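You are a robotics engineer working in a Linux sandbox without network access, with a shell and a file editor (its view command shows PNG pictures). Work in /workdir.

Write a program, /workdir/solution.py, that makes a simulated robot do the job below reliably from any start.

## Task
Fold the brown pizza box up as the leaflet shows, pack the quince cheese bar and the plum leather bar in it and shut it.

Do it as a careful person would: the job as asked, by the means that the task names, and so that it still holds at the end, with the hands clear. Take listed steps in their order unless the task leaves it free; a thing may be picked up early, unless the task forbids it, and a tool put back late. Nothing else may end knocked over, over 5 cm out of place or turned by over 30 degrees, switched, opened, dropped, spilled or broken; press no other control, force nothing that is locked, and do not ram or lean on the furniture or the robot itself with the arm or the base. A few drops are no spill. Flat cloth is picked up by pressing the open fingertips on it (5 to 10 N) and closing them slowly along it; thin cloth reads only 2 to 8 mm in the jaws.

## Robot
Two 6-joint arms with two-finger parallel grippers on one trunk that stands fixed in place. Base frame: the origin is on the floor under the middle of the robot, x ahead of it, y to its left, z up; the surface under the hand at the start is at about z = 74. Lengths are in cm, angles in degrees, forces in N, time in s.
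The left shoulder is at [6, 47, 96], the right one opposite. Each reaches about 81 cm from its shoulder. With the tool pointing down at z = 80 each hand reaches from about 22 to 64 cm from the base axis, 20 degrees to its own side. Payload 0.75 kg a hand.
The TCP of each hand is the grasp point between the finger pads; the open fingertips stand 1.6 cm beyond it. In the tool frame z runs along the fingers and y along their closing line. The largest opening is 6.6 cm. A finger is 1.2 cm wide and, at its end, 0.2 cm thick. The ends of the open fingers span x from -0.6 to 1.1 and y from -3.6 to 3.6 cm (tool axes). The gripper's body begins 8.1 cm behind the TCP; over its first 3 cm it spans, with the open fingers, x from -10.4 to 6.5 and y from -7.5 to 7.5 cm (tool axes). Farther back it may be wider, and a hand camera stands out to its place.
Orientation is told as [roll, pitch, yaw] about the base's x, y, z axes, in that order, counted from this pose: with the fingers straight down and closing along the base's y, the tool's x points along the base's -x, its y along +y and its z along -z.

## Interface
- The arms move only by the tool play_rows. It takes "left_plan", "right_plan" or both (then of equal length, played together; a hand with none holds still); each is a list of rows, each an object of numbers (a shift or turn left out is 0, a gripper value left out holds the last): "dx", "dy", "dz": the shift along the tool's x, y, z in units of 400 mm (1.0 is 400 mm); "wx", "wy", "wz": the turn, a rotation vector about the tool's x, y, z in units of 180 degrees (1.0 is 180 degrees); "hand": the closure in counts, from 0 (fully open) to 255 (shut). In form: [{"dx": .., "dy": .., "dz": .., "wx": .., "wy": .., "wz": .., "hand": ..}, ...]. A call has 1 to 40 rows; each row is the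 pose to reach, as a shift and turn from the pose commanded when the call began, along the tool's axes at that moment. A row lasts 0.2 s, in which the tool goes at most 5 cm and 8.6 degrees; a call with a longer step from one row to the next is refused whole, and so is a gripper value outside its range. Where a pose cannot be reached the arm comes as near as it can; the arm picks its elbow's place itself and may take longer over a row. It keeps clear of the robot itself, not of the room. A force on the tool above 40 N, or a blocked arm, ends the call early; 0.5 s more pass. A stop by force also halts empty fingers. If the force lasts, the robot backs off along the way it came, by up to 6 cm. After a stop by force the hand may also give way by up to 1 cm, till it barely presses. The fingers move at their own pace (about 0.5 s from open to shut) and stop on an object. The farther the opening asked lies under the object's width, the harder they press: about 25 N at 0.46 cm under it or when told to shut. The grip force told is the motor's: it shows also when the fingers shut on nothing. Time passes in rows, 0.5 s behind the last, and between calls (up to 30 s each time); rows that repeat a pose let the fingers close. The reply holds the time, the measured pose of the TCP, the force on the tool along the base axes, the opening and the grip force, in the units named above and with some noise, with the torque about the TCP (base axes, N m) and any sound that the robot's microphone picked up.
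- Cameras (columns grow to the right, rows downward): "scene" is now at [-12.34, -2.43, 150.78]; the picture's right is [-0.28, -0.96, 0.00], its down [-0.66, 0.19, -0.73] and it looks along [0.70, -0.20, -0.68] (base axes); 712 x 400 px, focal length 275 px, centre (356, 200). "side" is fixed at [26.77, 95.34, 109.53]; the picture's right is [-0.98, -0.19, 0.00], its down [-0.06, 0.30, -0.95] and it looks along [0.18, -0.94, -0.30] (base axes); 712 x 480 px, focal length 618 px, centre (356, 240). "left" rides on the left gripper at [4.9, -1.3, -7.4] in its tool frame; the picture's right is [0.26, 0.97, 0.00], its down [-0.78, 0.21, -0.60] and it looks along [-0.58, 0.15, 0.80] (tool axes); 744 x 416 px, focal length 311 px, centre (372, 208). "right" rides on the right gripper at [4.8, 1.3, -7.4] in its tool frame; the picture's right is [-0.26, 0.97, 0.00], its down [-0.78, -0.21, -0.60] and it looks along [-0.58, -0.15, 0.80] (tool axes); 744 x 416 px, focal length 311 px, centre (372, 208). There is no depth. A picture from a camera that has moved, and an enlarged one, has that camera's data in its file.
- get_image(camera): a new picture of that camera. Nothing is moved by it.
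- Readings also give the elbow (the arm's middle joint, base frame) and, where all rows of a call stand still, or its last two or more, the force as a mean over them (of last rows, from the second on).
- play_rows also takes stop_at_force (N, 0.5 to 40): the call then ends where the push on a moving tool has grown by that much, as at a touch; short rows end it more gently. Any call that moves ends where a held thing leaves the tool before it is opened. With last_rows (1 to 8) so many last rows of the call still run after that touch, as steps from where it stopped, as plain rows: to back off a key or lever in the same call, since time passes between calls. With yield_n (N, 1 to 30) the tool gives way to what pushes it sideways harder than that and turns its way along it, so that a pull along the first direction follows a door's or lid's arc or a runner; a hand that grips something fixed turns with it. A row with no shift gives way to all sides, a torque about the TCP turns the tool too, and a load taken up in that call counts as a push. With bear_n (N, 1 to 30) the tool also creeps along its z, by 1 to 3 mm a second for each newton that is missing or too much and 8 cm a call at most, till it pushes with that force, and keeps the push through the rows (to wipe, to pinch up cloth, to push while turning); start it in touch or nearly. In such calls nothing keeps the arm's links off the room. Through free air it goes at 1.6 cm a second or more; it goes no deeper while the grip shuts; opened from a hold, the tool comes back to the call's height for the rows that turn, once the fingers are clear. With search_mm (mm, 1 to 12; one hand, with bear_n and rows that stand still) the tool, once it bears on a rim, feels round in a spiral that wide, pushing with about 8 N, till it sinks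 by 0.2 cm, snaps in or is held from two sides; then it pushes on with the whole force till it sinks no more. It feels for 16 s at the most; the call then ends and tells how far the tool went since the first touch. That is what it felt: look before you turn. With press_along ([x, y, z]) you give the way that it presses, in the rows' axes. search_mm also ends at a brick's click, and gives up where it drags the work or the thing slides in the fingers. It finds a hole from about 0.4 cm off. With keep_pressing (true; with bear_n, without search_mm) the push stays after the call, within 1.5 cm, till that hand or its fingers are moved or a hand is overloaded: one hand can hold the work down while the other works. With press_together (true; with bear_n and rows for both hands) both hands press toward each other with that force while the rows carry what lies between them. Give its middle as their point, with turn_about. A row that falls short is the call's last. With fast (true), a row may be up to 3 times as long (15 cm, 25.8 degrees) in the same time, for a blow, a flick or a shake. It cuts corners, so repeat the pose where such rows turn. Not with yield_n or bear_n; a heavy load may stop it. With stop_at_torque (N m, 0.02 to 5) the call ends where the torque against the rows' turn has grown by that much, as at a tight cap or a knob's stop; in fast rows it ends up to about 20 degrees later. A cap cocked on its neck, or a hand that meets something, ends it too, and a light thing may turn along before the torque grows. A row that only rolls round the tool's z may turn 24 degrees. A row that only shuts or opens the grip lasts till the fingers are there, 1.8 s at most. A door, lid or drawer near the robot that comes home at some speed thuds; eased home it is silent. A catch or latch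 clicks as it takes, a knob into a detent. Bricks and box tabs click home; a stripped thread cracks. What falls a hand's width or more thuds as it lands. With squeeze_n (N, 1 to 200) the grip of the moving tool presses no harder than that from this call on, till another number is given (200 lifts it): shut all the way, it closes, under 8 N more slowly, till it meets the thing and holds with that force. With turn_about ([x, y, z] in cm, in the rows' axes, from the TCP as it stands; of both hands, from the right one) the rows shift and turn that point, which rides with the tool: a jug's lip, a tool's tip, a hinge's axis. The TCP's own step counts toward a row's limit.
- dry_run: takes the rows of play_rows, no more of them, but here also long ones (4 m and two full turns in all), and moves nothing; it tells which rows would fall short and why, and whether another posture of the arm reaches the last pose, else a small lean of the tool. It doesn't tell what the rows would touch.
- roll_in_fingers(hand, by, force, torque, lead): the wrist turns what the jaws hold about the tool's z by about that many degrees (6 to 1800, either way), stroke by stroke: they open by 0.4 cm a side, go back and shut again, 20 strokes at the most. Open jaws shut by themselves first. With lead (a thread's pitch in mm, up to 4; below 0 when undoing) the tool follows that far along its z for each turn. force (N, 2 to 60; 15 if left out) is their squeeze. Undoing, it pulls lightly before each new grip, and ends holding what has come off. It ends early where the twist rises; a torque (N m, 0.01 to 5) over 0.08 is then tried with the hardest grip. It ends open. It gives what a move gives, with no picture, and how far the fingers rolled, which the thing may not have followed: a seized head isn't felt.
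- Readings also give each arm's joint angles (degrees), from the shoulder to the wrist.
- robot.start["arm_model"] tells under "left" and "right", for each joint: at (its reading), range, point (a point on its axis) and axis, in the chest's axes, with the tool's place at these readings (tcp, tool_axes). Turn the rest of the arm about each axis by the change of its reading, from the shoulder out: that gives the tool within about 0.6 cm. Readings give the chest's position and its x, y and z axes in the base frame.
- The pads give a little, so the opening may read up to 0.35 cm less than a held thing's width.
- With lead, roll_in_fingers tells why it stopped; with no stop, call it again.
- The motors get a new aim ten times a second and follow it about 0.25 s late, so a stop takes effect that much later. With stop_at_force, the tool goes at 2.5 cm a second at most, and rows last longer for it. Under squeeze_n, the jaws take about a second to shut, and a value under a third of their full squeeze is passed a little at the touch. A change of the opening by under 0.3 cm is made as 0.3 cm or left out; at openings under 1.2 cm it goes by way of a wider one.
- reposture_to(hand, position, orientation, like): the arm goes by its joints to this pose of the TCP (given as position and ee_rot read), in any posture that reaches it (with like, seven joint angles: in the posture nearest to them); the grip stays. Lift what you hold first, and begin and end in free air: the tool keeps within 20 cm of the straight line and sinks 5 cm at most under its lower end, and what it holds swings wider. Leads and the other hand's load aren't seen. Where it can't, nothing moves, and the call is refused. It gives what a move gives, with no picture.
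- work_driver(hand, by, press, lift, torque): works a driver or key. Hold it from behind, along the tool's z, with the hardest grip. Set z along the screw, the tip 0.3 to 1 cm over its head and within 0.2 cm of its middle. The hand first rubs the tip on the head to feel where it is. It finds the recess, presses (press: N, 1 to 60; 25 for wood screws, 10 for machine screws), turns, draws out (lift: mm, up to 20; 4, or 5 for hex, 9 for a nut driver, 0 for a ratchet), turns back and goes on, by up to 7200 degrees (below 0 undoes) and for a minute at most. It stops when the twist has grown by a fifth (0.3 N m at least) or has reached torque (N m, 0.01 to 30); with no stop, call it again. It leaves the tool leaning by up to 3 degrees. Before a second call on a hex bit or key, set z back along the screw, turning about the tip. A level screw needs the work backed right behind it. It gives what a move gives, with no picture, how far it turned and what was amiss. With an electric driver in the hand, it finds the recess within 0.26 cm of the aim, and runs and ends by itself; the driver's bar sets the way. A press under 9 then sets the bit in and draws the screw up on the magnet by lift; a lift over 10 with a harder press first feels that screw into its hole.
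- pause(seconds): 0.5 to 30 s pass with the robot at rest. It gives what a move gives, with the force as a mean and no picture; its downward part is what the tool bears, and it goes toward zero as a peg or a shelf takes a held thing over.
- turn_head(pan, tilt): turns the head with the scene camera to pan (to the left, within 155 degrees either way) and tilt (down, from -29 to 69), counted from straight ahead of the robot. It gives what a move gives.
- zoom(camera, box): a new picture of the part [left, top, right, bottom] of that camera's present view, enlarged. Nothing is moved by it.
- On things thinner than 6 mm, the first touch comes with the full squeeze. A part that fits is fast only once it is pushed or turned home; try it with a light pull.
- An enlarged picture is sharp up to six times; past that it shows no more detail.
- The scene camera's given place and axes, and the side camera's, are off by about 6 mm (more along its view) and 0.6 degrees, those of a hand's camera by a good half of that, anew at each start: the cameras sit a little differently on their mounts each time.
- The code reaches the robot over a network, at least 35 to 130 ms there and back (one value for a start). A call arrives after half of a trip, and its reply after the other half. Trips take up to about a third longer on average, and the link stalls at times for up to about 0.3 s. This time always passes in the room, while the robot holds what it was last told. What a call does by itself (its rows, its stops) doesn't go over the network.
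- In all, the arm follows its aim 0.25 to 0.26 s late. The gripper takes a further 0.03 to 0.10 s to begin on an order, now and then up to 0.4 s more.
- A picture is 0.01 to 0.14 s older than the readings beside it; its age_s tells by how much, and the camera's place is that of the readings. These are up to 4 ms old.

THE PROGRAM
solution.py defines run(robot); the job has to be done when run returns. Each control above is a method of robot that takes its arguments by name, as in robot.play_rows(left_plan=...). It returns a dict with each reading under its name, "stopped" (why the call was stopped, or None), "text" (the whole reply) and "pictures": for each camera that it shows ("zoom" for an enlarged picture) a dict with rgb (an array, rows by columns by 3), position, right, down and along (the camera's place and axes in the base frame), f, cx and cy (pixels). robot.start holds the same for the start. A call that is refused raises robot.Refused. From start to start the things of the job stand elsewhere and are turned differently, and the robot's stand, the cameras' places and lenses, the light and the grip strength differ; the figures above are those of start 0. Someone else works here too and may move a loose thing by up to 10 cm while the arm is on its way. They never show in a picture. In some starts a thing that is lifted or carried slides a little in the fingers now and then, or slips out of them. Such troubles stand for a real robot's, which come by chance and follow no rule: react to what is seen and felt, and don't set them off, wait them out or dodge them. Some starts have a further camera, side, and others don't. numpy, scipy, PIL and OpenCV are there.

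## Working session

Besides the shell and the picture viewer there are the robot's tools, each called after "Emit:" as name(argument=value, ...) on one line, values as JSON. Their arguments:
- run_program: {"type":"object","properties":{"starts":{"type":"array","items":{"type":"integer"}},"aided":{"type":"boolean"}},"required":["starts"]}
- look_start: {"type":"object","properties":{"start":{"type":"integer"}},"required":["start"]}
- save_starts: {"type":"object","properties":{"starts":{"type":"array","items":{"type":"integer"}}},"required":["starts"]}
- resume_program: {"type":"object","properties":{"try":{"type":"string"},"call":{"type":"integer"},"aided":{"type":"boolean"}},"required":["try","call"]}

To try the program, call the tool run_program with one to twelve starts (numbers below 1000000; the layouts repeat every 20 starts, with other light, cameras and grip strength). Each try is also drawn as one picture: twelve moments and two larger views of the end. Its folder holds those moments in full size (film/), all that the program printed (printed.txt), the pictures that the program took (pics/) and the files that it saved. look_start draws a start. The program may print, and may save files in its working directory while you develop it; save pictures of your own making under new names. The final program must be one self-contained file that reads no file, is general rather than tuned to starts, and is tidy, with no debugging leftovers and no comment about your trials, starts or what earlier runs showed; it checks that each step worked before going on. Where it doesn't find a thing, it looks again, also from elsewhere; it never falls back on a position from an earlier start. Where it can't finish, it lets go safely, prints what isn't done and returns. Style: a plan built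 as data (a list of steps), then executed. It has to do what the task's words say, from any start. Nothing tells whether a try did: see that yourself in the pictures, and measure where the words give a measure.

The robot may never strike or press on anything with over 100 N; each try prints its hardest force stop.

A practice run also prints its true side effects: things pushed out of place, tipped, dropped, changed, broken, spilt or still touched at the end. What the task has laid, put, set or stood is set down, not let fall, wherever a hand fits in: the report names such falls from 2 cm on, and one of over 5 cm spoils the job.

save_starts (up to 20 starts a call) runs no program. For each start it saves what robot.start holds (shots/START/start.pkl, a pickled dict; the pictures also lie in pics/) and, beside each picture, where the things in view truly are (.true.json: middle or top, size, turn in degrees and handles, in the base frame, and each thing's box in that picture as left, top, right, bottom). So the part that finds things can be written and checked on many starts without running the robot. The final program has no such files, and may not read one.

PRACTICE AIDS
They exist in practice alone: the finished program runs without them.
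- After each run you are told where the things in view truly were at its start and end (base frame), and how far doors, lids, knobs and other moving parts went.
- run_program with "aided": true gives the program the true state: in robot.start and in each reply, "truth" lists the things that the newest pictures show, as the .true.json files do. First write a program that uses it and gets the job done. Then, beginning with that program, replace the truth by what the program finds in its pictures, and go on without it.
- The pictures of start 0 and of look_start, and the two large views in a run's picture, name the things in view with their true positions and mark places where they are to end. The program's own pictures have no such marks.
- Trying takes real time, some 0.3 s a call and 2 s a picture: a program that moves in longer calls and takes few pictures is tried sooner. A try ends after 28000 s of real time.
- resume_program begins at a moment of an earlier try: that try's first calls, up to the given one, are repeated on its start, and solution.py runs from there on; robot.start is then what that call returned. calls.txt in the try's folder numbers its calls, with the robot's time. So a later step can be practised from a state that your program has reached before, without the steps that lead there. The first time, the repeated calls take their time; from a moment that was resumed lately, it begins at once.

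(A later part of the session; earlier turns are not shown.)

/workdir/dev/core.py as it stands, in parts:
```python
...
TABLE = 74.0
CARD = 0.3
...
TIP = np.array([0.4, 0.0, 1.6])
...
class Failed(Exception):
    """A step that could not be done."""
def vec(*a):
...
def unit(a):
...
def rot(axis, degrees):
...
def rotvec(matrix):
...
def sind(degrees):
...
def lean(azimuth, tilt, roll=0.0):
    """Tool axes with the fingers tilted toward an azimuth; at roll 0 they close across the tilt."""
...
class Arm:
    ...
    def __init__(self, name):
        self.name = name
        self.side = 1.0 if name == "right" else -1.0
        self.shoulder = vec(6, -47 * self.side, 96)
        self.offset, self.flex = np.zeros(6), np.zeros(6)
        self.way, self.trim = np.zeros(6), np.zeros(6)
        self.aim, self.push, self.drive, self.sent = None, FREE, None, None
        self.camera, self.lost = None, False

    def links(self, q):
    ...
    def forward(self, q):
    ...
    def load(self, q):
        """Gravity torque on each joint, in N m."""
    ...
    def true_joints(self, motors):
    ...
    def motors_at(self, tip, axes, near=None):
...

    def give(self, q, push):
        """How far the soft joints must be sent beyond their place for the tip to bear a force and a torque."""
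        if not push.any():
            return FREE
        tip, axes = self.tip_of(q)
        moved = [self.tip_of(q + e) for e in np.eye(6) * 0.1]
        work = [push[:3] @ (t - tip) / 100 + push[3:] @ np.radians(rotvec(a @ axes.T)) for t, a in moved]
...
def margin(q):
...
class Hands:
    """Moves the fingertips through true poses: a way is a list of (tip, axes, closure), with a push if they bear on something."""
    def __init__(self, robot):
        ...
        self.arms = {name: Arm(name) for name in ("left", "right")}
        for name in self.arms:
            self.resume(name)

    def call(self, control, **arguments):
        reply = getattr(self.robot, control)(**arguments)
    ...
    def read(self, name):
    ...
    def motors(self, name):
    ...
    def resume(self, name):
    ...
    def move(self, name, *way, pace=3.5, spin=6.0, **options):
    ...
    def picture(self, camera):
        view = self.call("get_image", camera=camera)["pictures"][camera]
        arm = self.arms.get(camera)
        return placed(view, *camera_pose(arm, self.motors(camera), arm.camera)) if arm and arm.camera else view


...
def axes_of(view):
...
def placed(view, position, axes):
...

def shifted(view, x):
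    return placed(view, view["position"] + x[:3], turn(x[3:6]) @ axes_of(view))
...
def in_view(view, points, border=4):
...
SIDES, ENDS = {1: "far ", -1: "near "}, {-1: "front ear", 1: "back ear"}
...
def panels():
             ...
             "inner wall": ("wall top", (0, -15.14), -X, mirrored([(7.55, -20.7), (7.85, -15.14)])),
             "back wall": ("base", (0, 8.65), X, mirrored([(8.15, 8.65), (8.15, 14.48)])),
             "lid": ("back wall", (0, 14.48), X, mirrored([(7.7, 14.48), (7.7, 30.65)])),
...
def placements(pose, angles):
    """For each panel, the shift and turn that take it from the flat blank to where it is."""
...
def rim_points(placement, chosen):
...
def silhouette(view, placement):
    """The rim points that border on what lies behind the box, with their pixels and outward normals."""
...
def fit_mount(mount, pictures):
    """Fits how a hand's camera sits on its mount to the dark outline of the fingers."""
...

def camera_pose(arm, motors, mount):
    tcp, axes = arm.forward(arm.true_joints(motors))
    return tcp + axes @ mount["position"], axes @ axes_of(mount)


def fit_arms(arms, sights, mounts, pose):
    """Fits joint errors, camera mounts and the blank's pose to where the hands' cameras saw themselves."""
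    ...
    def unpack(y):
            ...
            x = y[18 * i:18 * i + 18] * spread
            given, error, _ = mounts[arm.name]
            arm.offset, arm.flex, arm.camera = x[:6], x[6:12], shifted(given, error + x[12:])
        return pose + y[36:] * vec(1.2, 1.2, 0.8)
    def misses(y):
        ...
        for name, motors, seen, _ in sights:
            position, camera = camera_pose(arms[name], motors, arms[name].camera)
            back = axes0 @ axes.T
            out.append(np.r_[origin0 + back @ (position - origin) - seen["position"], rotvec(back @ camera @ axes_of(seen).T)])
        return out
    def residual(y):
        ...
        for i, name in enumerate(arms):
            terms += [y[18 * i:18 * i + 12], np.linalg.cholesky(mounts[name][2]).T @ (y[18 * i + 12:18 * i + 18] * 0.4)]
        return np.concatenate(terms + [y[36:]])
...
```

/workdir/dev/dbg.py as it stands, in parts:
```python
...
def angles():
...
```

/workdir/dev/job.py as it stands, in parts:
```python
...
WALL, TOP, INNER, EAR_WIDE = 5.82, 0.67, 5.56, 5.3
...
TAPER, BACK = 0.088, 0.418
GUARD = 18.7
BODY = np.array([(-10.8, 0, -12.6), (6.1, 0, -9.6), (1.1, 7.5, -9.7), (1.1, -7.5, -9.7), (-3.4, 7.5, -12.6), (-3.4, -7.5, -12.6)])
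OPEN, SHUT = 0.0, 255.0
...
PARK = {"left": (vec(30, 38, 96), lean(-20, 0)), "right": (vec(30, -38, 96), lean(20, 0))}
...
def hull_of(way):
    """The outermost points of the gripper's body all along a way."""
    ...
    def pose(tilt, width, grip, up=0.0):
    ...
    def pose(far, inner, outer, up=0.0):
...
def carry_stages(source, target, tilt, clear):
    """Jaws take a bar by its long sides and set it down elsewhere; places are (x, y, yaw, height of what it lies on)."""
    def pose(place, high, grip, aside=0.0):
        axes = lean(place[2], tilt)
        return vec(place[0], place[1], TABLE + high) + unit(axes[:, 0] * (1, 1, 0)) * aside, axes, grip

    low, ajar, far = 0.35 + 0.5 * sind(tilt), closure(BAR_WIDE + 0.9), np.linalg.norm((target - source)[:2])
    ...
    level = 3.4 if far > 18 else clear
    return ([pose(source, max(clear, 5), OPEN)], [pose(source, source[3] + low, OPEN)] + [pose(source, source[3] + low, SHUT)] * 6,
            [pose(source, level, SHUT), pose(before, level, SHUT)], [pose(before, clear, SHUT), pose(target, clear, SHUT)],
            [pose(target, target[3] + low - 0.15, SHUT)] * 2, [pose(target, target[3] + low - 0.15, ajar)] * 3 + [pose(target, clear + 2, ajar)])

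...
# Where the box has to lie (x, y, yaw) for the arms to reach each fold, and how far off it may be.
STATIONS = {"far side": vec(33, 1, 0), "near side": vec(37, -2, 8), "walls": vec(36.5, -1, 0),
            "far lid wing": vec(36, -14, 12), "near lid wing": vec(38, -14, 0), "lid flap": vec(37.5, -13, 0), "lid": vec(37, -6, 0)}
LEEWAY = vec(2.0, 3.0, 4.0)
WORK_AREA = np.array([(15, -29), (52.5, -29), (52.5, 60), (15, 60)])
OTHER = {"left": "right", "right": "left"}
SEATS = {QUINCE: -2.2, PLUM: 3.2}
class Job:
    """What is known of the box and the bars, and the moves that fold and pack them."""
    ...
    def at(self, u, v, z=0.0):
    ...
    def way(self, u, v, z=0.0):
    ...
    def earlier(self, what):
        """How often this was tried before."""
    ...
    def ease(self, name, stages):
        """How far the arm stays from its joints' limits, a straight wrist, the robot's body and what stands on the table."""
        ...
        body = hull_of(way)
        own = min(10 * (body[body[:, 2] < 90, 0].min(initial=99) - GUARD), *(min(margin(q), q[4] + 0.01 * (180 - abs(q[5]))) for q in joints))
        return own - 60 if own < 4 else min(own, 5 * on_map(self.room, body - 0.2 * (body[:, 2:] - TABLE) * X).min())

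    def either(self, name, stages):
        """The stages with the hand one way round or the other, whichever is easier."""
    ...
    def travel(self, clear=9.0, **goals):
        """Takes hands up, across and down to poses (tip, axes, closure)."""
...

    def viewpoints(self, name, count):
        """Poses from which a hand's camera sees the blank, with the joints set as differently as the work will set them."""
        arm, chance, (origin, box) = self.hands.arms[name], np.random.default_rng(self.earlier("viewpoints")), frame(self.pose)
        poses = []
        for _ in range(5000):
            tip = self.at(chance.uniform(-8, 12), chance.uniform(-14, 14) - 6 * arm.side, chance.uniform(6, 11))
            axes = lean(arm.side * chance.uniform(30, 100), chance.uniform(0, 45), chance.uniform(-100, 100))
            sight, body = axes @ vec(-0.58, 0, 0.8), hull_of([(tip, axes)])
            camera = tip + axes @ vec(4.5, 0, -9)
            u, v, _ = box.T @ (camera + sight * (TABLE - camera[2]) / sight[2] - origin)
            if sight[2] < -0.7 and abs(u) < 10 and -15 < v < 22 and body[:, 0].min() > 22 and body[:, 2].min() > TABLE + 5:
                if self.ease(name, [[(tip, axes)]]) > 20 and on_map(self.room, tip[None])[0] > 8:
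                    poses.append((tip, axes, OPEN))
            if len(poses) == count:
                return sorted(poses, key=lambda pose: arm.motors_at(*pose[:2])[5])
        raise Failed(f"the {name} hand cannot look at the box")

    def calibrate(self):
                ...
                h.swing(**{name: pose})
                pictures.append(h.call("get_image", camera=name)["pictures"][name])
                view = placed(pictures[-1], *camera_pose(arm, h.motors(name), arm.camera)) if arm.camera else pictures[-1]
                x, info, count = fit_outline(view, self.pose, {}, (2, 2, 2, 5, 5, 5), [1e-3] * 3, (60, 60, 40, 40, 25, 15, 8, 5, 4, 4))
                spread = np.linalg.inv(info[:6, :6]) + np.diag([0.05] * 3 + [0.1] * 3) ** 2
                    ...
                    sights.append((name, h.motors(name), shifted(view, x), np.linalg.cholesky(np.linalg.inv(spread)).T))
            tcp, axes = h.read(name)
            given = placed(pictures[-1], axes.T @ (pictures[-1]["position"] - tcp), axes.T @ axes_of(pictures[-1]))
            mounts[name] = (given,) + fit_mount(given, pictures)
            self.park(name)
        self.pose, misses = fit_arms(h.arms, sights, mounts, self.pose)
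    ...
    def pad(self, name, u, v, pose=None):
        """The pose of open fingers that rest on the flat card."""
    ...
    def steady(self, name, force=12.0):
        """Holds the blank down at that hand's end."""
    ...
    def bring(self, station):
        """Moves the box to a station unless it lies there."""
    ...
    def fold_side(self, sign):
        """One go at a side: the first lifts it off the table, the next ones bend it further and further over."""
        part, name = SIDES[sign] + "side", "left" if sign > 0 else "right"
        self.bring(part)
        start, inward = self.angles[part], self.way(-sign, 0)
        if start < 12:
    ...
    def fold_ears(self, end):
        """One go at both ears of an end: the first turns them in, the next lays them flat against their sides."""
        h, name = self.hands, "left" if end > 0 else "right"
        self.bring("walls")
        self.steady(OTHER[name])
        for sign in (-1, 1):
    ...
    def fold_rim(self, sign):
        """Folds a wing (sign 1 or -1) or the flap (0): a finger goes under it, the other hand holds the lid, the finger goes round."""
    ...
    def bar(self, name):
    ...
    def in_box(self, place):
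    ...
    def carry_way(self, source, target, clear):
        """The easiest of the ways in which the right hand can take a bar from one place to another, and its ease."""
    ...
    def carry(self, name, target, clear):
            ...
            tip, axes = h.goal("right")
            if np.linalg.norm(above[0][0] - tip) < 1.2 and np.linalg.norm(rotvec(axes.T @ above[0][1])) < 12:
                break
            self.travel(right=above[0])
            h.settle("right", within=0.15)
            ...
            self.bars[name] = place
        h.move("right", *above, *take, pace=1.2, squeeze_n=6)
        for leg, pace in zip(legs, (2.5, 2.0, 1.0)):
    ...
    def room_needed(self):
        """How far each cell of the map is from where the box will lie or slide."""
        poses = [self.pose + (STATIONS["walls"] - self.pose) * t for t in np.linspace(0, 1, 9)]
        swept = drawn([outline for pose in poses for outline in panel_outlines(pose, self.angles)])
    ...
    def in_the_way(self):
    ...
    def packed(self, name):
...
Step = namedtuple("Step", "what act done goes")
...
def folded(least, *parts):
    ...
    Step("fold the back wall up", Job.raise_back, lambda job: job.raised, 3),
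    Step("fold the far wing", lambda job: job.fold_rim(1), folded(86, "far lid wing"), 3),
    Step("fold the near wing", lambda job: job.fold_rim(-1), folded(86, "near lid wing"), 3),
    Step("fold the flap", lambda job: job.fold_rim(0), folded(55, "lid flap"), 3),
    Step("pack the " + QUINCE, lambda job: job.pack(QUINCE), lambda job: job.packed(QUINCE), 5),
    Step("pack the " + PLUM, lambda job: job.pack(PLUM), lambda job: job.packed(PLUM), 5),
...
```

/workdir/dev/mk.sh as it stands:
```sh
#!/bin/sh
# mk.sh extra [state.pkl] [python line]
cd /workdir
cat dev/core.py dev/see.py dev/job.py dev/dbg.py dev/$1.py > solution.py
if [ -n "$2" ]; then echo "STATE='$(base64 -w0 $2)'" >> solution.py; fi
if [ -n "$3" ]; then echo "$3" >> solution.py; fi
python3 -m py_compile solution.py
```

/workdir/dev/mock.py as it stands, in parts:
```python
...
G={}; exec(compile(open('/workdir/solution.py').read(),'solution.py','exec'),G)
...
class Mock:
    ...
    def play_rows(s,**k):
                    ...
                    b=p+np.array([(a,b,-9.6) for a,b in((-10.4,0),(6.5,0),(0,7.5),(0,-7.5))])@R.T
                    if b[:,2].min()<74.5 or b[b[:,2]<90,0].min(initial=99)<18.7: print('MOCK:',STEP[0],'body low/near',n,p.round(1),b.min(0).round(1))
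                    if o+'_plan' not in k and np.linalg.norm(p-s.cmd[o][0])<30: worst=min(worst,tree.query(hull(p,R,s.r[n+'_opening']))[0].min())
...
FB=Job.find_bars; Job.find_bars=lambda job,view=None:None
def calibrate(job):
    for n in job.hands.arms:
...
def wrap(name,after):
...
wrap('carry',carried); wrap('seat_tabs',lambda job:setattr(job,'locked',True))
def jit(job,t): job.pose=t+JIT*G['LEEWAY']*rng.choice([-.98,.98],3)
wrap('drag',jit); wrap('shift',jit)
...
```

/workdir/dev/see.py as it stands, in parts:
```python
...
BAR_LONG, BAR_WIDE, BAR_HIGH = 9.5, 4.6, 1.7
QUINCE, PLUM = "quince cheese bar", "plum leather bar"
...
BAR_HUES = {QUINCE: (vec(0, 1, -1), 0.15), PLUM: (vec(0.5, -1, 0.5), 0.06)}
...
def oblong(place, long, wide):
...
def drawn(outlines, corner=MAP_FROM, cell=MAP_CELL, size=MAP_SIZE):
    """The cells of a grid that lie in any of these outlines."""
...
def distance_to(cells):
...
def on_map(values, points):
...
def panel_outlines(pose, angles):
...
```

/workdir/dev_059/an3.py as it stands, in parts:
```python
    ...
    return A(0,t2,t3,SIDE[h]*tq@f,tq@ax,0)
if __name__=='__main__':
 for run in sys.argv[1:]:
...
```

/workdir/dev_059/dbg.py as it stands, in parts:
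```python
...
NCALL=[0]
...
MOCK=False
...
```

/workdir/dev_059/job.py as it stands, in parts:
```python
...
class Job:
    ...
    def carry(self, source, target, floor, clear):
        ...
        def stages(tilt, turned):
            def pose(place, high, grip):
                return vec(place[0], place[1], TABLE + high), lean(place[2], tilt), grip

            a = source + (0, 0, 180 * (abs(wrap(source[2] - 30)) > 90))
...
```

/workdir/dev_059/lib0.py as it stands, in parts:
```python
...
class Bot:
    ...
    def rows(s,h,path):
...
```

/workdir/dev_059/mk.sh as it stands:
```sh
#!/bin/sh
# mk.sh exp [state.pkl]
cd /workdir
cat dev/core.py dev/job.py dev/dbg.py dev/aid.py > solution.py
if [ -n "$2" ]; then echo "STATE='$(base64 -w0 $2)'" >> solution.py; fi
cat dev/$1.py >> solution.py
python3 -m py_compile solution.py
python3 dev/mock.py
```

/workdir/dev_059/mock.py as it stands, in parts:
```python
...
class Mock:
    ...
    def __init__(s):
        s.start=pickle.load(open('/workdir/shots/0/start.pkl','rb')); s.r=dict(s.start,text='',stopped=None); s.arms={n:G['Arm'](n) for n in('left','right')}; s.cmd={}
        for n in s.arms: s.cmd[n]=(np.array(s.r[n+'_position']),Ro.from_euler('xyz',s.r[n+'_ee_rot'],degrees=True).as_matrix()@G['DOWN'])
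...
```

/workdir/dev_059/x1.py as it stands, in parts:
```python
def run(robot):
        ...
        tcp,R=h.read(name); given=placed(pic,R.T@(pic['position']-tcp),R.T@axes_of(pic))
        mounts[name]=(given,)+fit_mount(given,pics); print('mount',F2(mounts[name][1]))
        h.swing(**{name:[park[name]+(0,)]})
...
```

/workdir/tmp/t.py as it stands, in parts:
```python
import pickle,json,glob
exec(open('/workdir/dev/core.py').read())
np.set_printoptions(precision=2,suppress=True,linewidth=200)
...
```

```bash
cd /workdir; python3 - <<'EOF'
s=open('dev/job.py').read()
s=s.replace('''        own = min(10 * (body[body[:, 2] < 90, 0].min(initial=99) - GUARD), *(min(margin(q), q[4] + 0.01 * (180 - abs(q[5]))) for q in joints))
''','''        ahead = (body[:, 0] + 0.4 * np.maximum(0, body[:, 2] - GUARD_HIGH)).min() - GUARD
        own = min(10 * ahead, *(min(margin(q), q[4] + 0.01 * (180 - abs(q[5]))) for q in joints))
''').replace('GUARD = 18.7\n','GUARD, GUARD_HIGH = 17.8, 83.0\n')
open('dev/job.py','w').write(s)
s=open('dev/mock.py').read()
s=s.replace("b[b[:,2]<90,0].min(initial=99)<18.7","(b[:,0]+.4*np.maximum(0,b[:,2]-83)).min()<17.8")
open('dev/mock.py','w').write(s)
EOF
cat > dev/feas.py <<'EOF'
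import sys,pickle,numpy as np
from multiprocessing import Pool
exec(open('dev/core.py').read()); exec(open('dev/see.py').read()); exec(open('dev/job.py').read())
show=note=lambda *a:None
st=pickle.load(open('shots/0/start.pkl','rb'))
class R: start=st; Refused=KeyError
LEAF=drawn([np.array([(51.5,-14),(51,28),(49,35),(49,45),(79,45),(79,-14)])]); ROOM=distance_to(LEAF)-distance_to(~LEAF)
class Any(float):
    def __sub__(s,o): return s
    __add__=__sub__
    def __abs__(s): return 0.0
    def __lt__(s,o): return True
    __gt__=__lt__
Hands.opening=lambda h,n:Any(1); Hands.tip=Hands.goal; Hands.settle=lambda *a,**k:None
def play(h,rows,**k):
    for n,r in rows.items():
        a=h.arms[n]
        for q,c,push in r[::-3]:
            p,A=a.forward(q+a.give(q,push)); b=p+A@TIP+BODY@A.T
            if np.linalg.norm(a.links(q)[1]-a.shoulder)>60.0: raise Failed('reach')
            if (b[:,0]+.4*np.maximum(0,b[:,2]-83)).min()<18.1: raise Failed('guard')
            if on_map(ROOM,b-0.2*(b[:,2:]-74)*X).min()<0: raise Failed('leaf')
        a.aim,a.push=r[-1][0],r[-1][2]
Hands.play=play; Job.bring=lambda *a:None; Job.look=lambda j:None
def side(sg,a): return lambda j:(j.angles.update({SIDES[sg]+'side':a}),j.fold_side(sg))
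def ears(e): return lambda j:(j.fold_ears(e),j.fold_ears(e))
def hov(f): return lambda j:(j.angles.update({'back wall':10}),f(j))
OPS={'far0':side(1,0),'far25':side(1,25),'far40':side(1,40),'far67':side(1,67),'far78':side(1,78),'near0':side(-1,0),'near25':side(-1,25),'near40':side(-1,40),'near67':side(-1,67),'near78':side(-1,78),
 'bears':ears(1),'fears':ears(-1),'iw':Job.lift_inner_wall,'front':Job.fold_front,'back':Job.raise_back,'fwing':hov(lambda j:j.fold_rim(1)),'nwing':hov(lambda j:j.fold_rim(-1)),'flap':hov(lambda j:j.fold_rim(0)),'shut':Job.shut_lid}
def ok(op,pose):
    j=Job(R); j.room=ROOM; j.pose=vec(*pose)
    for n,a in j.hands.arms.items(): a.aim=a.drive=a.motors_at(*PARK[n]); a.lost=False
    try: OPS[op](j); return ''
    except Failed as e: return str(e)[0] if len(str(e))<6 else 'r'
def span(a):
    op,y,yaw=a; res={}
    for x0 in (35,38,32,41):
        if not ok(op,(x0,y,yaw)): break
    else: return '   --    '
    out=[]
    for d in(-1,1):
        lo,hi,why=0,12,'?'
        for _ in range(4):
            m=(lo+hi)/2; w=ok(op,(x0+d*m,y,yaw))
            if w: hi,why=m,w
            else: lo=m
        out.append(f'{x0+d*lo:.0f}{why}')
    return f' {out[0]}-{out[1]} '
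if __name__=='__main__':
    ys=eval(sys.argv[1]); yaws=eval(sys.argv[2])
    with Pool(2) as P:
        for op in sys.argv[3:]:
            r=P.map(span,[(op,y,w) for w in yaws for y in ys])
            for k,w in enumerate(yaws): print(f'{op:6s} {w:3d}|',*r[k*len(ys):(k+1)*len(ys)],sep='')
EOF
time python3 dev/feas.py "(-6,-1,4,9)" "(-8,0,8)" far0 far25 far67 far78;  python3 dev/feas.py "(-10,-6,-2,2)" "(0,8,16)" near0 near25 near67 near78
```

```text
far0    -8| 23g-32l    --       --       --    
far0     0| 24g-34l  24g-34l  24g-34l  24g-34l 
far0     8| 26g-36l  26g-36l  26g-36l  26g-36l 
far25   -8|   --     24g-34l  24g-33l  24g-34l 
far25    0| 25g-34r  24g-34l  24g-34l  24g-34l 
far25    8| 25g-36l  25g-36l  25g-36l  25g-36l 
far67   -8| 27g-36r  27g-36l  27g-36l  27g-36l 
far67    0| 28g-37r  27g-37l  27g-37l  27g-37l 
far67    8| 28g-39l  28g-39l  28g-39l  28g-39l 
far78   -8|   --     30g-34l  30g-34l  30g-34l 
far78    0| 32g-33r  31g-35l  30g-34l  30g-34l 
far78    8| 33g-36r  32g-36l  31g-36l  30g-36l 
near0    0| 37g-49?  37g-49?  38g-48r  38g-46r 
near0    8| 35g-46?  35g-46?  35g-46r  35g-42r 
near0   16| 33g-46?  33g-44r  33g-42r  33g-40r 
near25   0| 36g-49?  36g-49?  36g-47r  37g-45r 
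near25   8| 35g-46?  36g-47r  36g-45r  36g-42r 
near25  16| 34g-46?  34g-45r  34g-42r  34g-39r 
near67   0| 34g-46?  34g-46?  34g-45l  34g-45l 
near67   8| 32g-46?  32g-46?  32g-44l  32g-42l 
near67  16| 30g-46?  30g-43l  30g-42l  30g-41l 
near78   0| 35g-45l  35g-44l  35g-41l  35g-40l 
near78   8| 34g-46?  34g-41l  34g-40l  34g-39r 
near78  16| 33g-43l  33g-41l  33g-39l  33g-36r 
real	0m11.480s
user	0m20.799s
sys	0m0.075s
```

```bash
cd /workdir; python3 dev/feas.py "(-6,-2,2,6)" "(-6,0,6)" bears fears iw front back;  python3 dev/feas.py "(-20,-16,-12,-8)" "(-8,0,8,16)" fwing nwing; python3 dev/feas.py "(-16,-12,-8,-4)" "(-5,5)" flap shut
```

```text
bears   -6| 31g-34r  31g-36l  31g-36l  31g-36l 
bears    0| 32g-36r  32g-37l  32g-37l  32g-37l 
bears    6| 34g-37r  34g-39l  34g-39l  34g-39l 
fears   -6| 34g-40l  34g-39l  34g-39l  34g-37r 
fears    0| 32g-39l  32g-38l  32g-38l  32g-36r 
fears    6| 31g-37l  31g-36l  31g-36l  31g-34r 
iw      -6| 27g-46?  27g-46?  27g-42r  27g-35r 
iw       0| 24g-46?  25g-46?  25g-41r  25g-35r 
iw       6| 24?-46?  24?-46r  24?-41r  24?-35r 
front   -6| 28g-44l  28g-44l  28g-43l  28g-41r 
front    0| 27g-43l  27g-43l  27g-43l  26g-40r 
front    6| 28g-42l  28g-42l  28g-42l  28g-40r 
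back    -6| 24g-34r  24g-35l  24g-35l  24g-37l 
back     0| 24g-35r  24g-40l  24g-40l  24g-42l 
back     6| 29g-36r  29g-42r  29g-45l  29g-44r 
fwing   -8|   --       --       --       --    
fwing    0| 28g-34l  28g-34l  28g-34l  28g-34l 
fwing    8| 30g-39l  30g-39l  30g-39l  30g-39l 
fwing   16| 35g-43l  35g-43l  35g-43l  35g-42r 
nwing   -8| 32g-41l  32g-41l  32g-40r  32g-34r 
nwing    0| 36g-44l  36g-43l  36g-40r    --    
nwing    8| 41g-46l  41g-46l  41g-42r    --    
nwing   16|   --       --       --       --    
flap    -5| 25g-38l  25g-38l  25g-35r    --    
flap     5| 30g-46?  30g-43r  30g-37r    --    
shut    -5| 26g-36r  26g-39l  26g-38l  26g-38l 
shut     5| 30g-38r  30g-44r  30g-46?  30g-46? 
```

```bash
cd /workdir; python3 - <<'EOF'
s=open('dev/job.py').read()
def rep(a,b,n=1):
    global s
    assert s.count(a)>=1,a
    s=s.replace(a,b)
a=s.index('STATIONS = {'); b=s.index('WORK_AREA =')
s=s[:a]+'''STATIONS = {"far side": (vec(32.5, 2, 4), vec(2.6, 3, 4)), "far side, over": (vec(33, 2, 4), vec(1.8, 3, 4)),
            "near side": (vec(38.2, -3, 8), vec(2.2, 2.5, 4)), "near side, over": (vec(37.5, -3, 6), vec(2.8, 3, 6)),
            "ears": (vec(35, 0, 0), vec(1.8, 3, 3.5)), "walls": (vec(35, 0, 0), vec(3, 4, 4.5)),
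            "near wing": (vec(38, -14.5, -4), vec(2, 2.5, 4)), "lid": (vec(35, -12, 7), vec(2.2, 3, 4))}
'''+s[b:]
rep('''        for _ in range(4):
            if (np.abs(self.pose - STATIONS[station]) < LEEWAY).all():
                return
            (self.shift if self.locked else self.drag)(STATIONS[station])''','''        target, leeway = STATIONS[station]
        for _ in range(4):
            if (np.abs(self.pose - target) < leeway).all():
                return
            (self.shift if self.locked else self.drag)(target)''')
rep('''        self.bring(part)
        start, inward''','''        self.bring(part if self.angles[part] < 73 else part + ", over")
        start, inward''')
rep('''        self.bring("walls")
        self.steady(OTHER[name])''','''        self.bring("ears")
        self.steady(OTHER[name])''')
rep('''        self.bring(part)
        crease''','''        self.bring("near wing" if sign < 0 else "lid")
        crease''')
rep('STATIONS["walls"] - self.pose','STATIONS["walls"][0] - self.pose')
rep('''    Step("fold the far wing", lambda job: job.fold_rim(1), folded(86, "far lid wing"), 3),
    Step("fold the near wing", lambda job: job.fold_rim(-1), folded(86, "near lid wing"), 3),
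''','''    Step("fold the near wing", lambda job: job.fold_rim(-1), folded(86, "near lid wing"), 3),
    Step("fold the far wing", lambda job: job.fold_rim(1), folded(86, "far lid wing"), 3),
''')
rep('''    def pose(place, high, grip, aside=0.0):
        axes = lean(place[2], tilt)
        return vec(place[0], place[1], TABLE + high) + unit(axes[:, 0] * (1, 1, 0)) * aside, axes, grip
''','''    def pose(place, high, grip):
        return vec(place[0], place[1], TABLE + high), lean(place[2], tilt), grip
''')
rep('return ([pose(source, max(clear, 5), OPEN)], [pose','return ([pose(source, 10, OPEN), pose(source, max(clear, 5), OPEN)], [pose')
rep('[pose(target, clear + 2, ajar)])','[pose(target, 10, ajar)])')
rep('''            if np.linalg.norm(above[0][0] - tip) < 1.2 and np.linalg.norm(rotvec(axes.T @ above[0][1])) < 12:
                break
            self.travel(right=above[0])''','''            if np.linalg.norm(above[1][0] - tip) < 1.2 and np.linalg.norm(rotvec(axes.T @ above[1][1])) < 12:
                break
            self.travel(right=above[1])''')
rep('h.move("right", *above, *take,','h.move("right", above[1], *take,')
a=s.index('    def viewpoints('); b=s.index('    def calibrate(')
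s=s[:a]+'''    def viewpoints(self, name, count):
        """Poses from which a hand's camera sees much of the blank, with the joints set as differently as the work will set them."""
        arm, chance, poses = self.hands.arms[name], np.random.default_rng(self.earlier("viewpoints")), []
        rim = rim_points(placements(self.pose, {}), silhouette(self.scene, placements(self.pose, {}))[0])
        for k in range(8000):
            tip = vec(chance.uniform(24, 50), chance.uniform(-20, 20) + self.pose[1] / 2 - 6 * arm.side, TABLE + chance.uniform(6, 11))
            axes = lean(arm.side * chance.uniform(30, 100), chance.uniform(0, 45), chance.uniform(-100, 100))
            view, body = mounted(arm.mount, tip - axes @ TIP, axes), hull_of([(tip, axes)])
            seen = in_view(view, rim, 30) & (np.linalg.norm(rim - view["position"], axis=1) < 32)
            if seen.mean() > 0.4 - k / 40000 and body[:, 0].min() > 22 and body[:, 2].min() > TABLE + 5:
                if self.ease(name, [[(tip, axes)]]) > 16 and on_map(self.room, tip[None])[0] > 8:
                    poses.append((tip, axes, OPEN))
            if len(poses) == count:
                return sorted(poses, key=lambda pose: arm.motors_at(*pose[:2])[5])
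        raise Failed(f"the {name} hand cannot look at the box")

'''+s[b:]
rep('''                pictures.append(h.call("get_image", camera=name)["pictures"][name])
                view = placed(pictures[-1], *camera_pose(arm, h.motors(name), arm.camera)) if arm.camera else pictures[-1]
''','''                view = h.picture(name)
                pictures.append(view)
''')
rep('''            tcp, axes = h.read(name)
            given = placed(pictures[-1], axes.T @ (pictures[-1]["position"] - tcp), axes.T @ axes_of(pictures[-1]))
            mounts[name] = (given,) + fit_mount(given, pictures)
''','''            mounts[name] = fit_mount(arm.mount, pictures)
''')
open('dev/job.py','w').write(s)
s=open('dev/core.py').read()
rep('self.camera, self.lost = None, False','self.mount, self.camera, self.lost = None, None, False')
rep('''        for name in self.arms:
            self.resume(name)

    def call''','''        for name, arm in self.arms.items():
            self.resume(name)
            view, (tcp, axes) = robot.start["pictures"][name], self.read(name)
            arm.mount = arm.camera = placed(view, axes.T @ (view["position"] - tcp), axes.T @ axes_of(view))

    def call''')
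rep('''        arm = self.arms.get(camera)
        return placed(view, *camera_pose(arm, self.motors(camera), arm.camera)) if arm and arm.camera else view
''','''        return dict(self.arms[camera].view(self.motors(camera)), rgb=view["rgb"]) if camera in self.arms else view
''')
rep('''    def give(self, q, push):''','''    def view(self, motors):
        return mounted(self.camera, *self.forward(self.true_joints(motors)))

    def give(self, q, push):''')
rep('''def shifted(view, x):''','''def mounted(mount, tcp, axes):
    return placed(mount, tcp + axes @ mount["position"], axes @ axes_of(mount))


def shifted(view, x):''')
rep('''def camera_pose(arm, motors, mount):
    tcp, axes = arm.forward(arm.true_joints(motors))
    return tcp + axes @ mount["position"], axes @ axes_of(mount)


''','')
rep('''            given, error, _ = mounts[arm.name]
            arm.offset, arm.flex, arm.camera = x[:6], x[6:12], shifted(given, error + x[12:])''','''            arm.offset, arm.flex, arm.camera = x[:6], x[6:12], shifted(arm.mount, mounts[arm.name][0] + x[12:])''')
rep('''            position, camera = camera_pose(arms[name], motors, arms[name].camera)
            back = axes0 @ axes.T
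            out.append(np.r_[origin0 + back @ (position - origin) - seen["position"], rotvec(back @ camera @ axes_of(seen).T)])''','''            view, back = arms[name].view(motors), axes0 @ axes.T
            out.append(np.r_[origin0 + back @ (view["position"] - origin) - seen["position"], rotvec(back @ axes_of(view) @ axes_of(seen).T)])''')
rep('mounts[name][2]','mounts[name][1]')
open('dev/core.py','w').write(s)
s=open('dev/mock.py').read()
rep("JIT*G['LEEWAY']","JIT*[l for p,l in G['STATIONS'].values() if (p==t).all() or 1 and np.allclose(p,t)][0]")
open('dev/mock.py','w').write(s)
EOF
sh dev/mk.sh aid;  (python3 dev/mock.py 1 2 4 7 10 3 > tmp/m1.txt &  JIT=1 python3 dev/mock.py 11 12 13 14 18 9 > tmp/m2.txt; wait); cat tmp/m1.txt tmp/m2.txt | cut -c1-150
```

```text
1 plays 549 p [56. -9. 90.] FAILED
   Could not pack the plum leather bar at this go: the right hand does not reach [55.2 -9.  77.4]
   Not done: pack the plum leather bar; shut the lid
2 plays 47 FAILED
   Could not fold the far side up at this go: the right hand does not reach [46.8 10.6 83. ]
   Not done: fold the far side up; fold the near side up; turn the back ears in; lift the end of the inner wall; turn the front ears 
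4 plays 536 FAILED
   Could not pack the plum leather bar at this go: the right hand does not reach [60.4 -9.2 77.4]
   Not done: pack the plum leather bar; shut the lid
7 plays 533 p [ 56. -24.  90.] q [ 31. -33.   0.] ok
10 plays 486 FAILED
   Could not pack the plum leather bar at this go: the right hand does not reach [ 57.8 -10.8  83. ]
   Not done: pack the plum leather bar; shut the lid
3 plays 535 p [ 36. -33.   0.] q [ 47. -35.  90.] ok
11 plays 558 p [ 58. -13.  90.] FAILED
   Could not pack the plum leather bar at this go: the right hand does not reach [ 57.  -12.7  77.4]
   Not done: pack the plum leather bar; shut the lid
12 plays 557 p [ 56. -13.  90.] FAILED
   Could not pack the plum leather bar at this go: the right hand does not reach [ 55.6 -13.   77.4]
   Not done: pack the plum leather bar; shut the lid
13 plays 544 p [ 56. -30.  90.] q [ 32. -33.   0.] ok
   MOCK: fold the flap body low/near left [25.1 25.6 78.1] [16.4 27.8 77.5]
   MOCK: shut the lid body low/near left [26.2 20.1 75.8] [17.5 22.3 75.1]
14 plays 543 p [ 56. -22.  90.] q [ 35. -33.   0.] ok
   MOCK: fold the near side up body low/near right [22.5 -4.2 78. ] [ 15.8 -16.7  84.5]
18 plays 555 FAILED
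   Could not pack the quince cheese bar at this go: the right hand does not reach [ 54.1 -12.9  77.4]
   Not done: pack the quince cheese bar; pack the plum leather bar; shut the lid
9 plays 545 FAILED
   Could not pack the quince cheese bar at this go: the right hand does not reach [ 59.2 -13.4  77.4]
   Not done: pack the quince cheese bar; pack the plum leather bar; shut the lid
```

```bash
cd /workdir; cat > dev/ed.py <<'EOF'
class E:
    def __init__(s,f): s.f='/workdir/dev/'+f+'.py'; s.s=open(s.f).read()
    def rep(s,a,b):
        assert s.s.count(a)>=1,'missing: '+a
        s.s=s.s.replace(a,b); s.save(); return s
    def cut(s,a,b,new):
        i=s.s.index(a); j=s.s.index(b,i+1) if b else len(s.s); s.s=s.s[:i]+new+s.s[j:]; s.save(); return s
    def save(s): open(s.f,'w').write(s.s)
EOF
python3 - <<'EOF'
import sys; sys.path.insert(0,'/workdir/dev')
from ed import E
e=E('job')
e.rep("    before = np.r_[source[:2] + (target - source)[:2] * max(0, 1 - 18 / max(far, 1)), target[2]]\n","    before = source + np.r_[(target - source)[:2], wrap(target[2] - source[2]), 0] * max(0, 1 - 18 / max(far, 1))\n")
e.rep("for tip, axes, *_ in way[::3] + way[-1:]]","for tip, axes, *_ in way]")
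e.rep("""        spots = {name: max(spots, key=lambda spot: min(15, self.ease(name, [[self.pad(name, *spot, pose) for pose in (start, target)]])))
                 for name, spots in choices.items()}
""","""
        def ease(name, spot):
            pads = [self.pad(name, *spot, pose) for pose in (start, target)]
            return min(15, self.ease(name, [pads, [(tip + Z * 9, axes) for tip, axes in pads]]))

        spots = {name: max(spots, key=lambda spot: ease(name, spot)) for name, spots in choices.items()}
""")
e.rep("(4, -17), (0, -6), (4, -6), (-4, -12), (8, -6)]}","(0, -17), (4, -17), (0, -6), (4, -6), (-4, -12), (-4, -17), (8, -6)]}")
e.rep('(vec(37.5, -3, 6), vec(2.8, 3, 6))','(vec(38, -3, 7), vec(2.5, 3, 5))').rep('(vec(35, -12, 7), vec(2.2, 3, 4))','(vec(35.5, -12, 6.5), vec(2, 3, 3.5))')
EOF
sh dev/mk.sh aid;  (python3 dev/mock.py 1 2 4 10 6 0 > tmp/m1.txt &  JIT=1 python3 dev/mock.py 11 12 18 9 16 17 > tmp/m2.txt; wait); cat tmp/m1.txt tmp/m2.txt | cut -c1-150
```

```text
1 plays 535 p [56. -9. 90.] q [ 56. -22.  90.] ok
2 plays 534 p [ 57. -13.  90.] q [ 34. -33.   0.] ok
4 plays 522 q [ 56. -26.  90.] ok
10 plays 486 FAILED
   Could not pack the plum leather bar at this go: the right hand does not reach [ 57.8 -10.8  83. ]
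   Not done: pack the plum leather bar; shut the lid
6 plays 522 q [ 30. -33.   0.] ok
0 plays 522 q [ 37. -33.   0.] ok
11 plays 544 p [ 58. -13.  90.] q [ 41. -33.   0.] ok
12 plays 543 p [ 56. -13.  90.] q [ 56. -26.  90.] ok
18 plays 544 p [ 39. -33.   0.] q [ 56. -13.  90.] ok
   MOCK: fold the flap body low/near left [26.3 25.7 75.8] [17.8 27.9 75.1]
9 plays 529 p [ 31. -33.   0.] ok
   Could not fold the near side up at this go: the right hand does not reach [36.3 -5.  75.7]
16 plays 547 q [ 57. -12.  90.] p [ 41. -33.   0.] ok
17 plays 544 p [ 56. -16.  90.] q [ 30. -33.   0.] ok
```

```bash
cd /workdir; python3 - <<'EOF'
import sys; sys.path.insert(0,'/workdir/dev')
from ed import E
e=E('job')
e.rep("def carry_stages(source, target, tilt, clear):","def carry_stages(source, target, tilt, cant, clear):")
e.rep("TABLE + high), lean(place[2], tilt), grip","TABLE + high), rot(Z, place[2]) @ rot(X, cant) @ lean(0, tilt), grip")
e.rep("0.35 + 0.5 * sind(tilt), closure","0.35 + 0.5 * sind(tilt) + 2.3 * abs(sind(cant)), closure")
e.cut("    def carry_way(","    def carry(",'''    def carry_way(self, source, target, clear):
        """The easiest of the ways in which the right hand can take a bar from one place to another, and its ease."""
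        on_card, best = drawn(panel_outlines(self.pose, self.angles)), (None, -999)
        for cant, tilt, a, b in product((0, 12, -12) if clear < WALL else (0,), (0, 12, 24, 36), (0, 180), (0, 180)):
            ends = [np.r_[place[:2], place[2] + turned, CARD * on_map(on_card, place[None])[0]] for place, turned in ((source, a), (target, b))]
            way = self.either("right", carry_stages(*ends, tilt, cant, clear))
            best = max(best, (way, self.ease("right", way)), key=lambda choice: choice[1])
            if best[1] > (8 if cant else 15):
                break
        return best

''')
e.cut("    def in_box(","    def carry_way(","")
e.cut("    def set_aside(","    def packed(",'''    def within_reach(self, place):
        return self.carry_way(place, STATIONS["lid"][0], OVER_WALL)[1] > 6

    def set_aside(self, name):
        """Moves a bar to the nearest free place on the table from which it can be packed."""
        source, others = self.bar(name), [oblong(self.bar(other), BAR_LONG, BAR_WIDE) for other in BAR_HUES if other != name]
        free = (self.room_needed() > 0.5) & (distance_to(~self.table) > 2.5) & (distance_to(drawn(others)) > 3) & (self.room > 5)
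        places = [vec(*place) for place in product(range(30, 64, 2), range(-45, -8), (0, 90))]
        places = [place for place in places if on_map(free, np.r_[oblong(place, BAR_LONG, BAR_WIDE), oblong(place, 3, BAR_WIDE)]).all()]
        for place in sorted(places, key=lambda place: np.linalg.norm(place[:2] - source[:2]) + 0.3 * np.linalg.norm(place[:2] - (35, -35)))[:120:3]:
            if self.carry_way(place, place, OVER_BAR)[1] > 15 and self.within_reach(place) and self.carry_way(source, place, OVER_BAR)[1] > 5:
                return self.carry(name, place, OVER_BAR)
        raise Failed(f"there is no free place for the {name}")

    def clear_away(self):
        self.set_aside(max(self.in_the_way(), key=lambda name: self.bar(name)[0]))

    def pack(self, name):
        self.bring("lid")
        if self.within_reach(self.bar(name)):
            self.carry(name, np.r_[self.at(0, SEATS[name])[:2], self.pose[2]], OVER_WALL)
        else:
            self.set_aside(name)

''')
e.rep("""        h = self.hands
        for _ in range(4):
            (above""","""        h = self.hands
        self.unsure.add("bars")
        for _ in range(4):
            (above""")
e.rep("SEATS = {QUINCE: -2.2, PLUM: 3.2}\n","SEATS = {QUINCE: -2.2, PLUM: 3.2}\n")
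e.rep("OPEN, SHUT = 0.0, 255.0\n","OPEN, SHUT = 0.0, 255.0\nOVER_BAR, OVER_WALL = 3.4, 8.2\n").rep("level = 3.4 if","level = OVER_BAR if").rep("Job.set_aside, lambda","Job.clear_away, lambda")
EOF
sh dev/mk.sh aid;  time (python3 dev/mock.py 10 1 3 7 > tmp/m1.txt &  JIT=1 python3 dev/mock.py 18 15 19 5 > tmp/m2.txt; wait); cat tmp/m1.txt tmp/m2.txt | cut -c1-150
```

```text
10 plays 534 q [ 32. -33.   0.] q [ 36. -14.   6.] ok
1 plays 535 p [ 56. -18.  90.] q [ 60. -29.   0.] ok
3 plays 535 p [ 36. -33.   0.] q [ 48. -35.  90.] ok
7 plays 533 p [ 46. -33.   0.] q [ 32. -33.   0.] ok
18 plays 544 p [ 36. -33.   0.] q [ 50. -33.   0.] ok
15 plays 544 p [ 56. -22.  90.] q [ 34. -33.   0.] ok
19 plays 543 p [ 56. -18.  90.] q [ 34. -33.   0.] ok
   MOCK: fold the flap body low/near left [26.3 25.7 75.8] [17.8 27.9 75.1]
5 plays 542 p [ 56. -18.  90.] q [ 38. -33.   0.] ok
   Could not fold the near side up at this go: the right hand does not reach [36.3 -5.  75.7]
real	0m39.401s
user	1m17.199s
sys	0m0.230s
```

```bash
cd /workdir; python3 - <<'EOF'
import sys; sys.path.insert(0,'/workdir/dev')
from ed import E
e=E('dbg')
e.rep("TRUTH={}; NCALL","""import builtins
def print(*a,**k):
    if MOCK: return builtins.print(*a,**k)
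    with open('out.txt','a') as f: builtins.print(*a,file=f,**k)
    if str(a[0]).startswith(('Could','Not done','ALL','The box','STOP')): builtins.print(f'[{NCALL[0]}]',' '.join(map(str,a))[:130])
TRUTH={}; NCALL""")
EOF
sh dev/mk.sh aid
```

```text
(no output)
```

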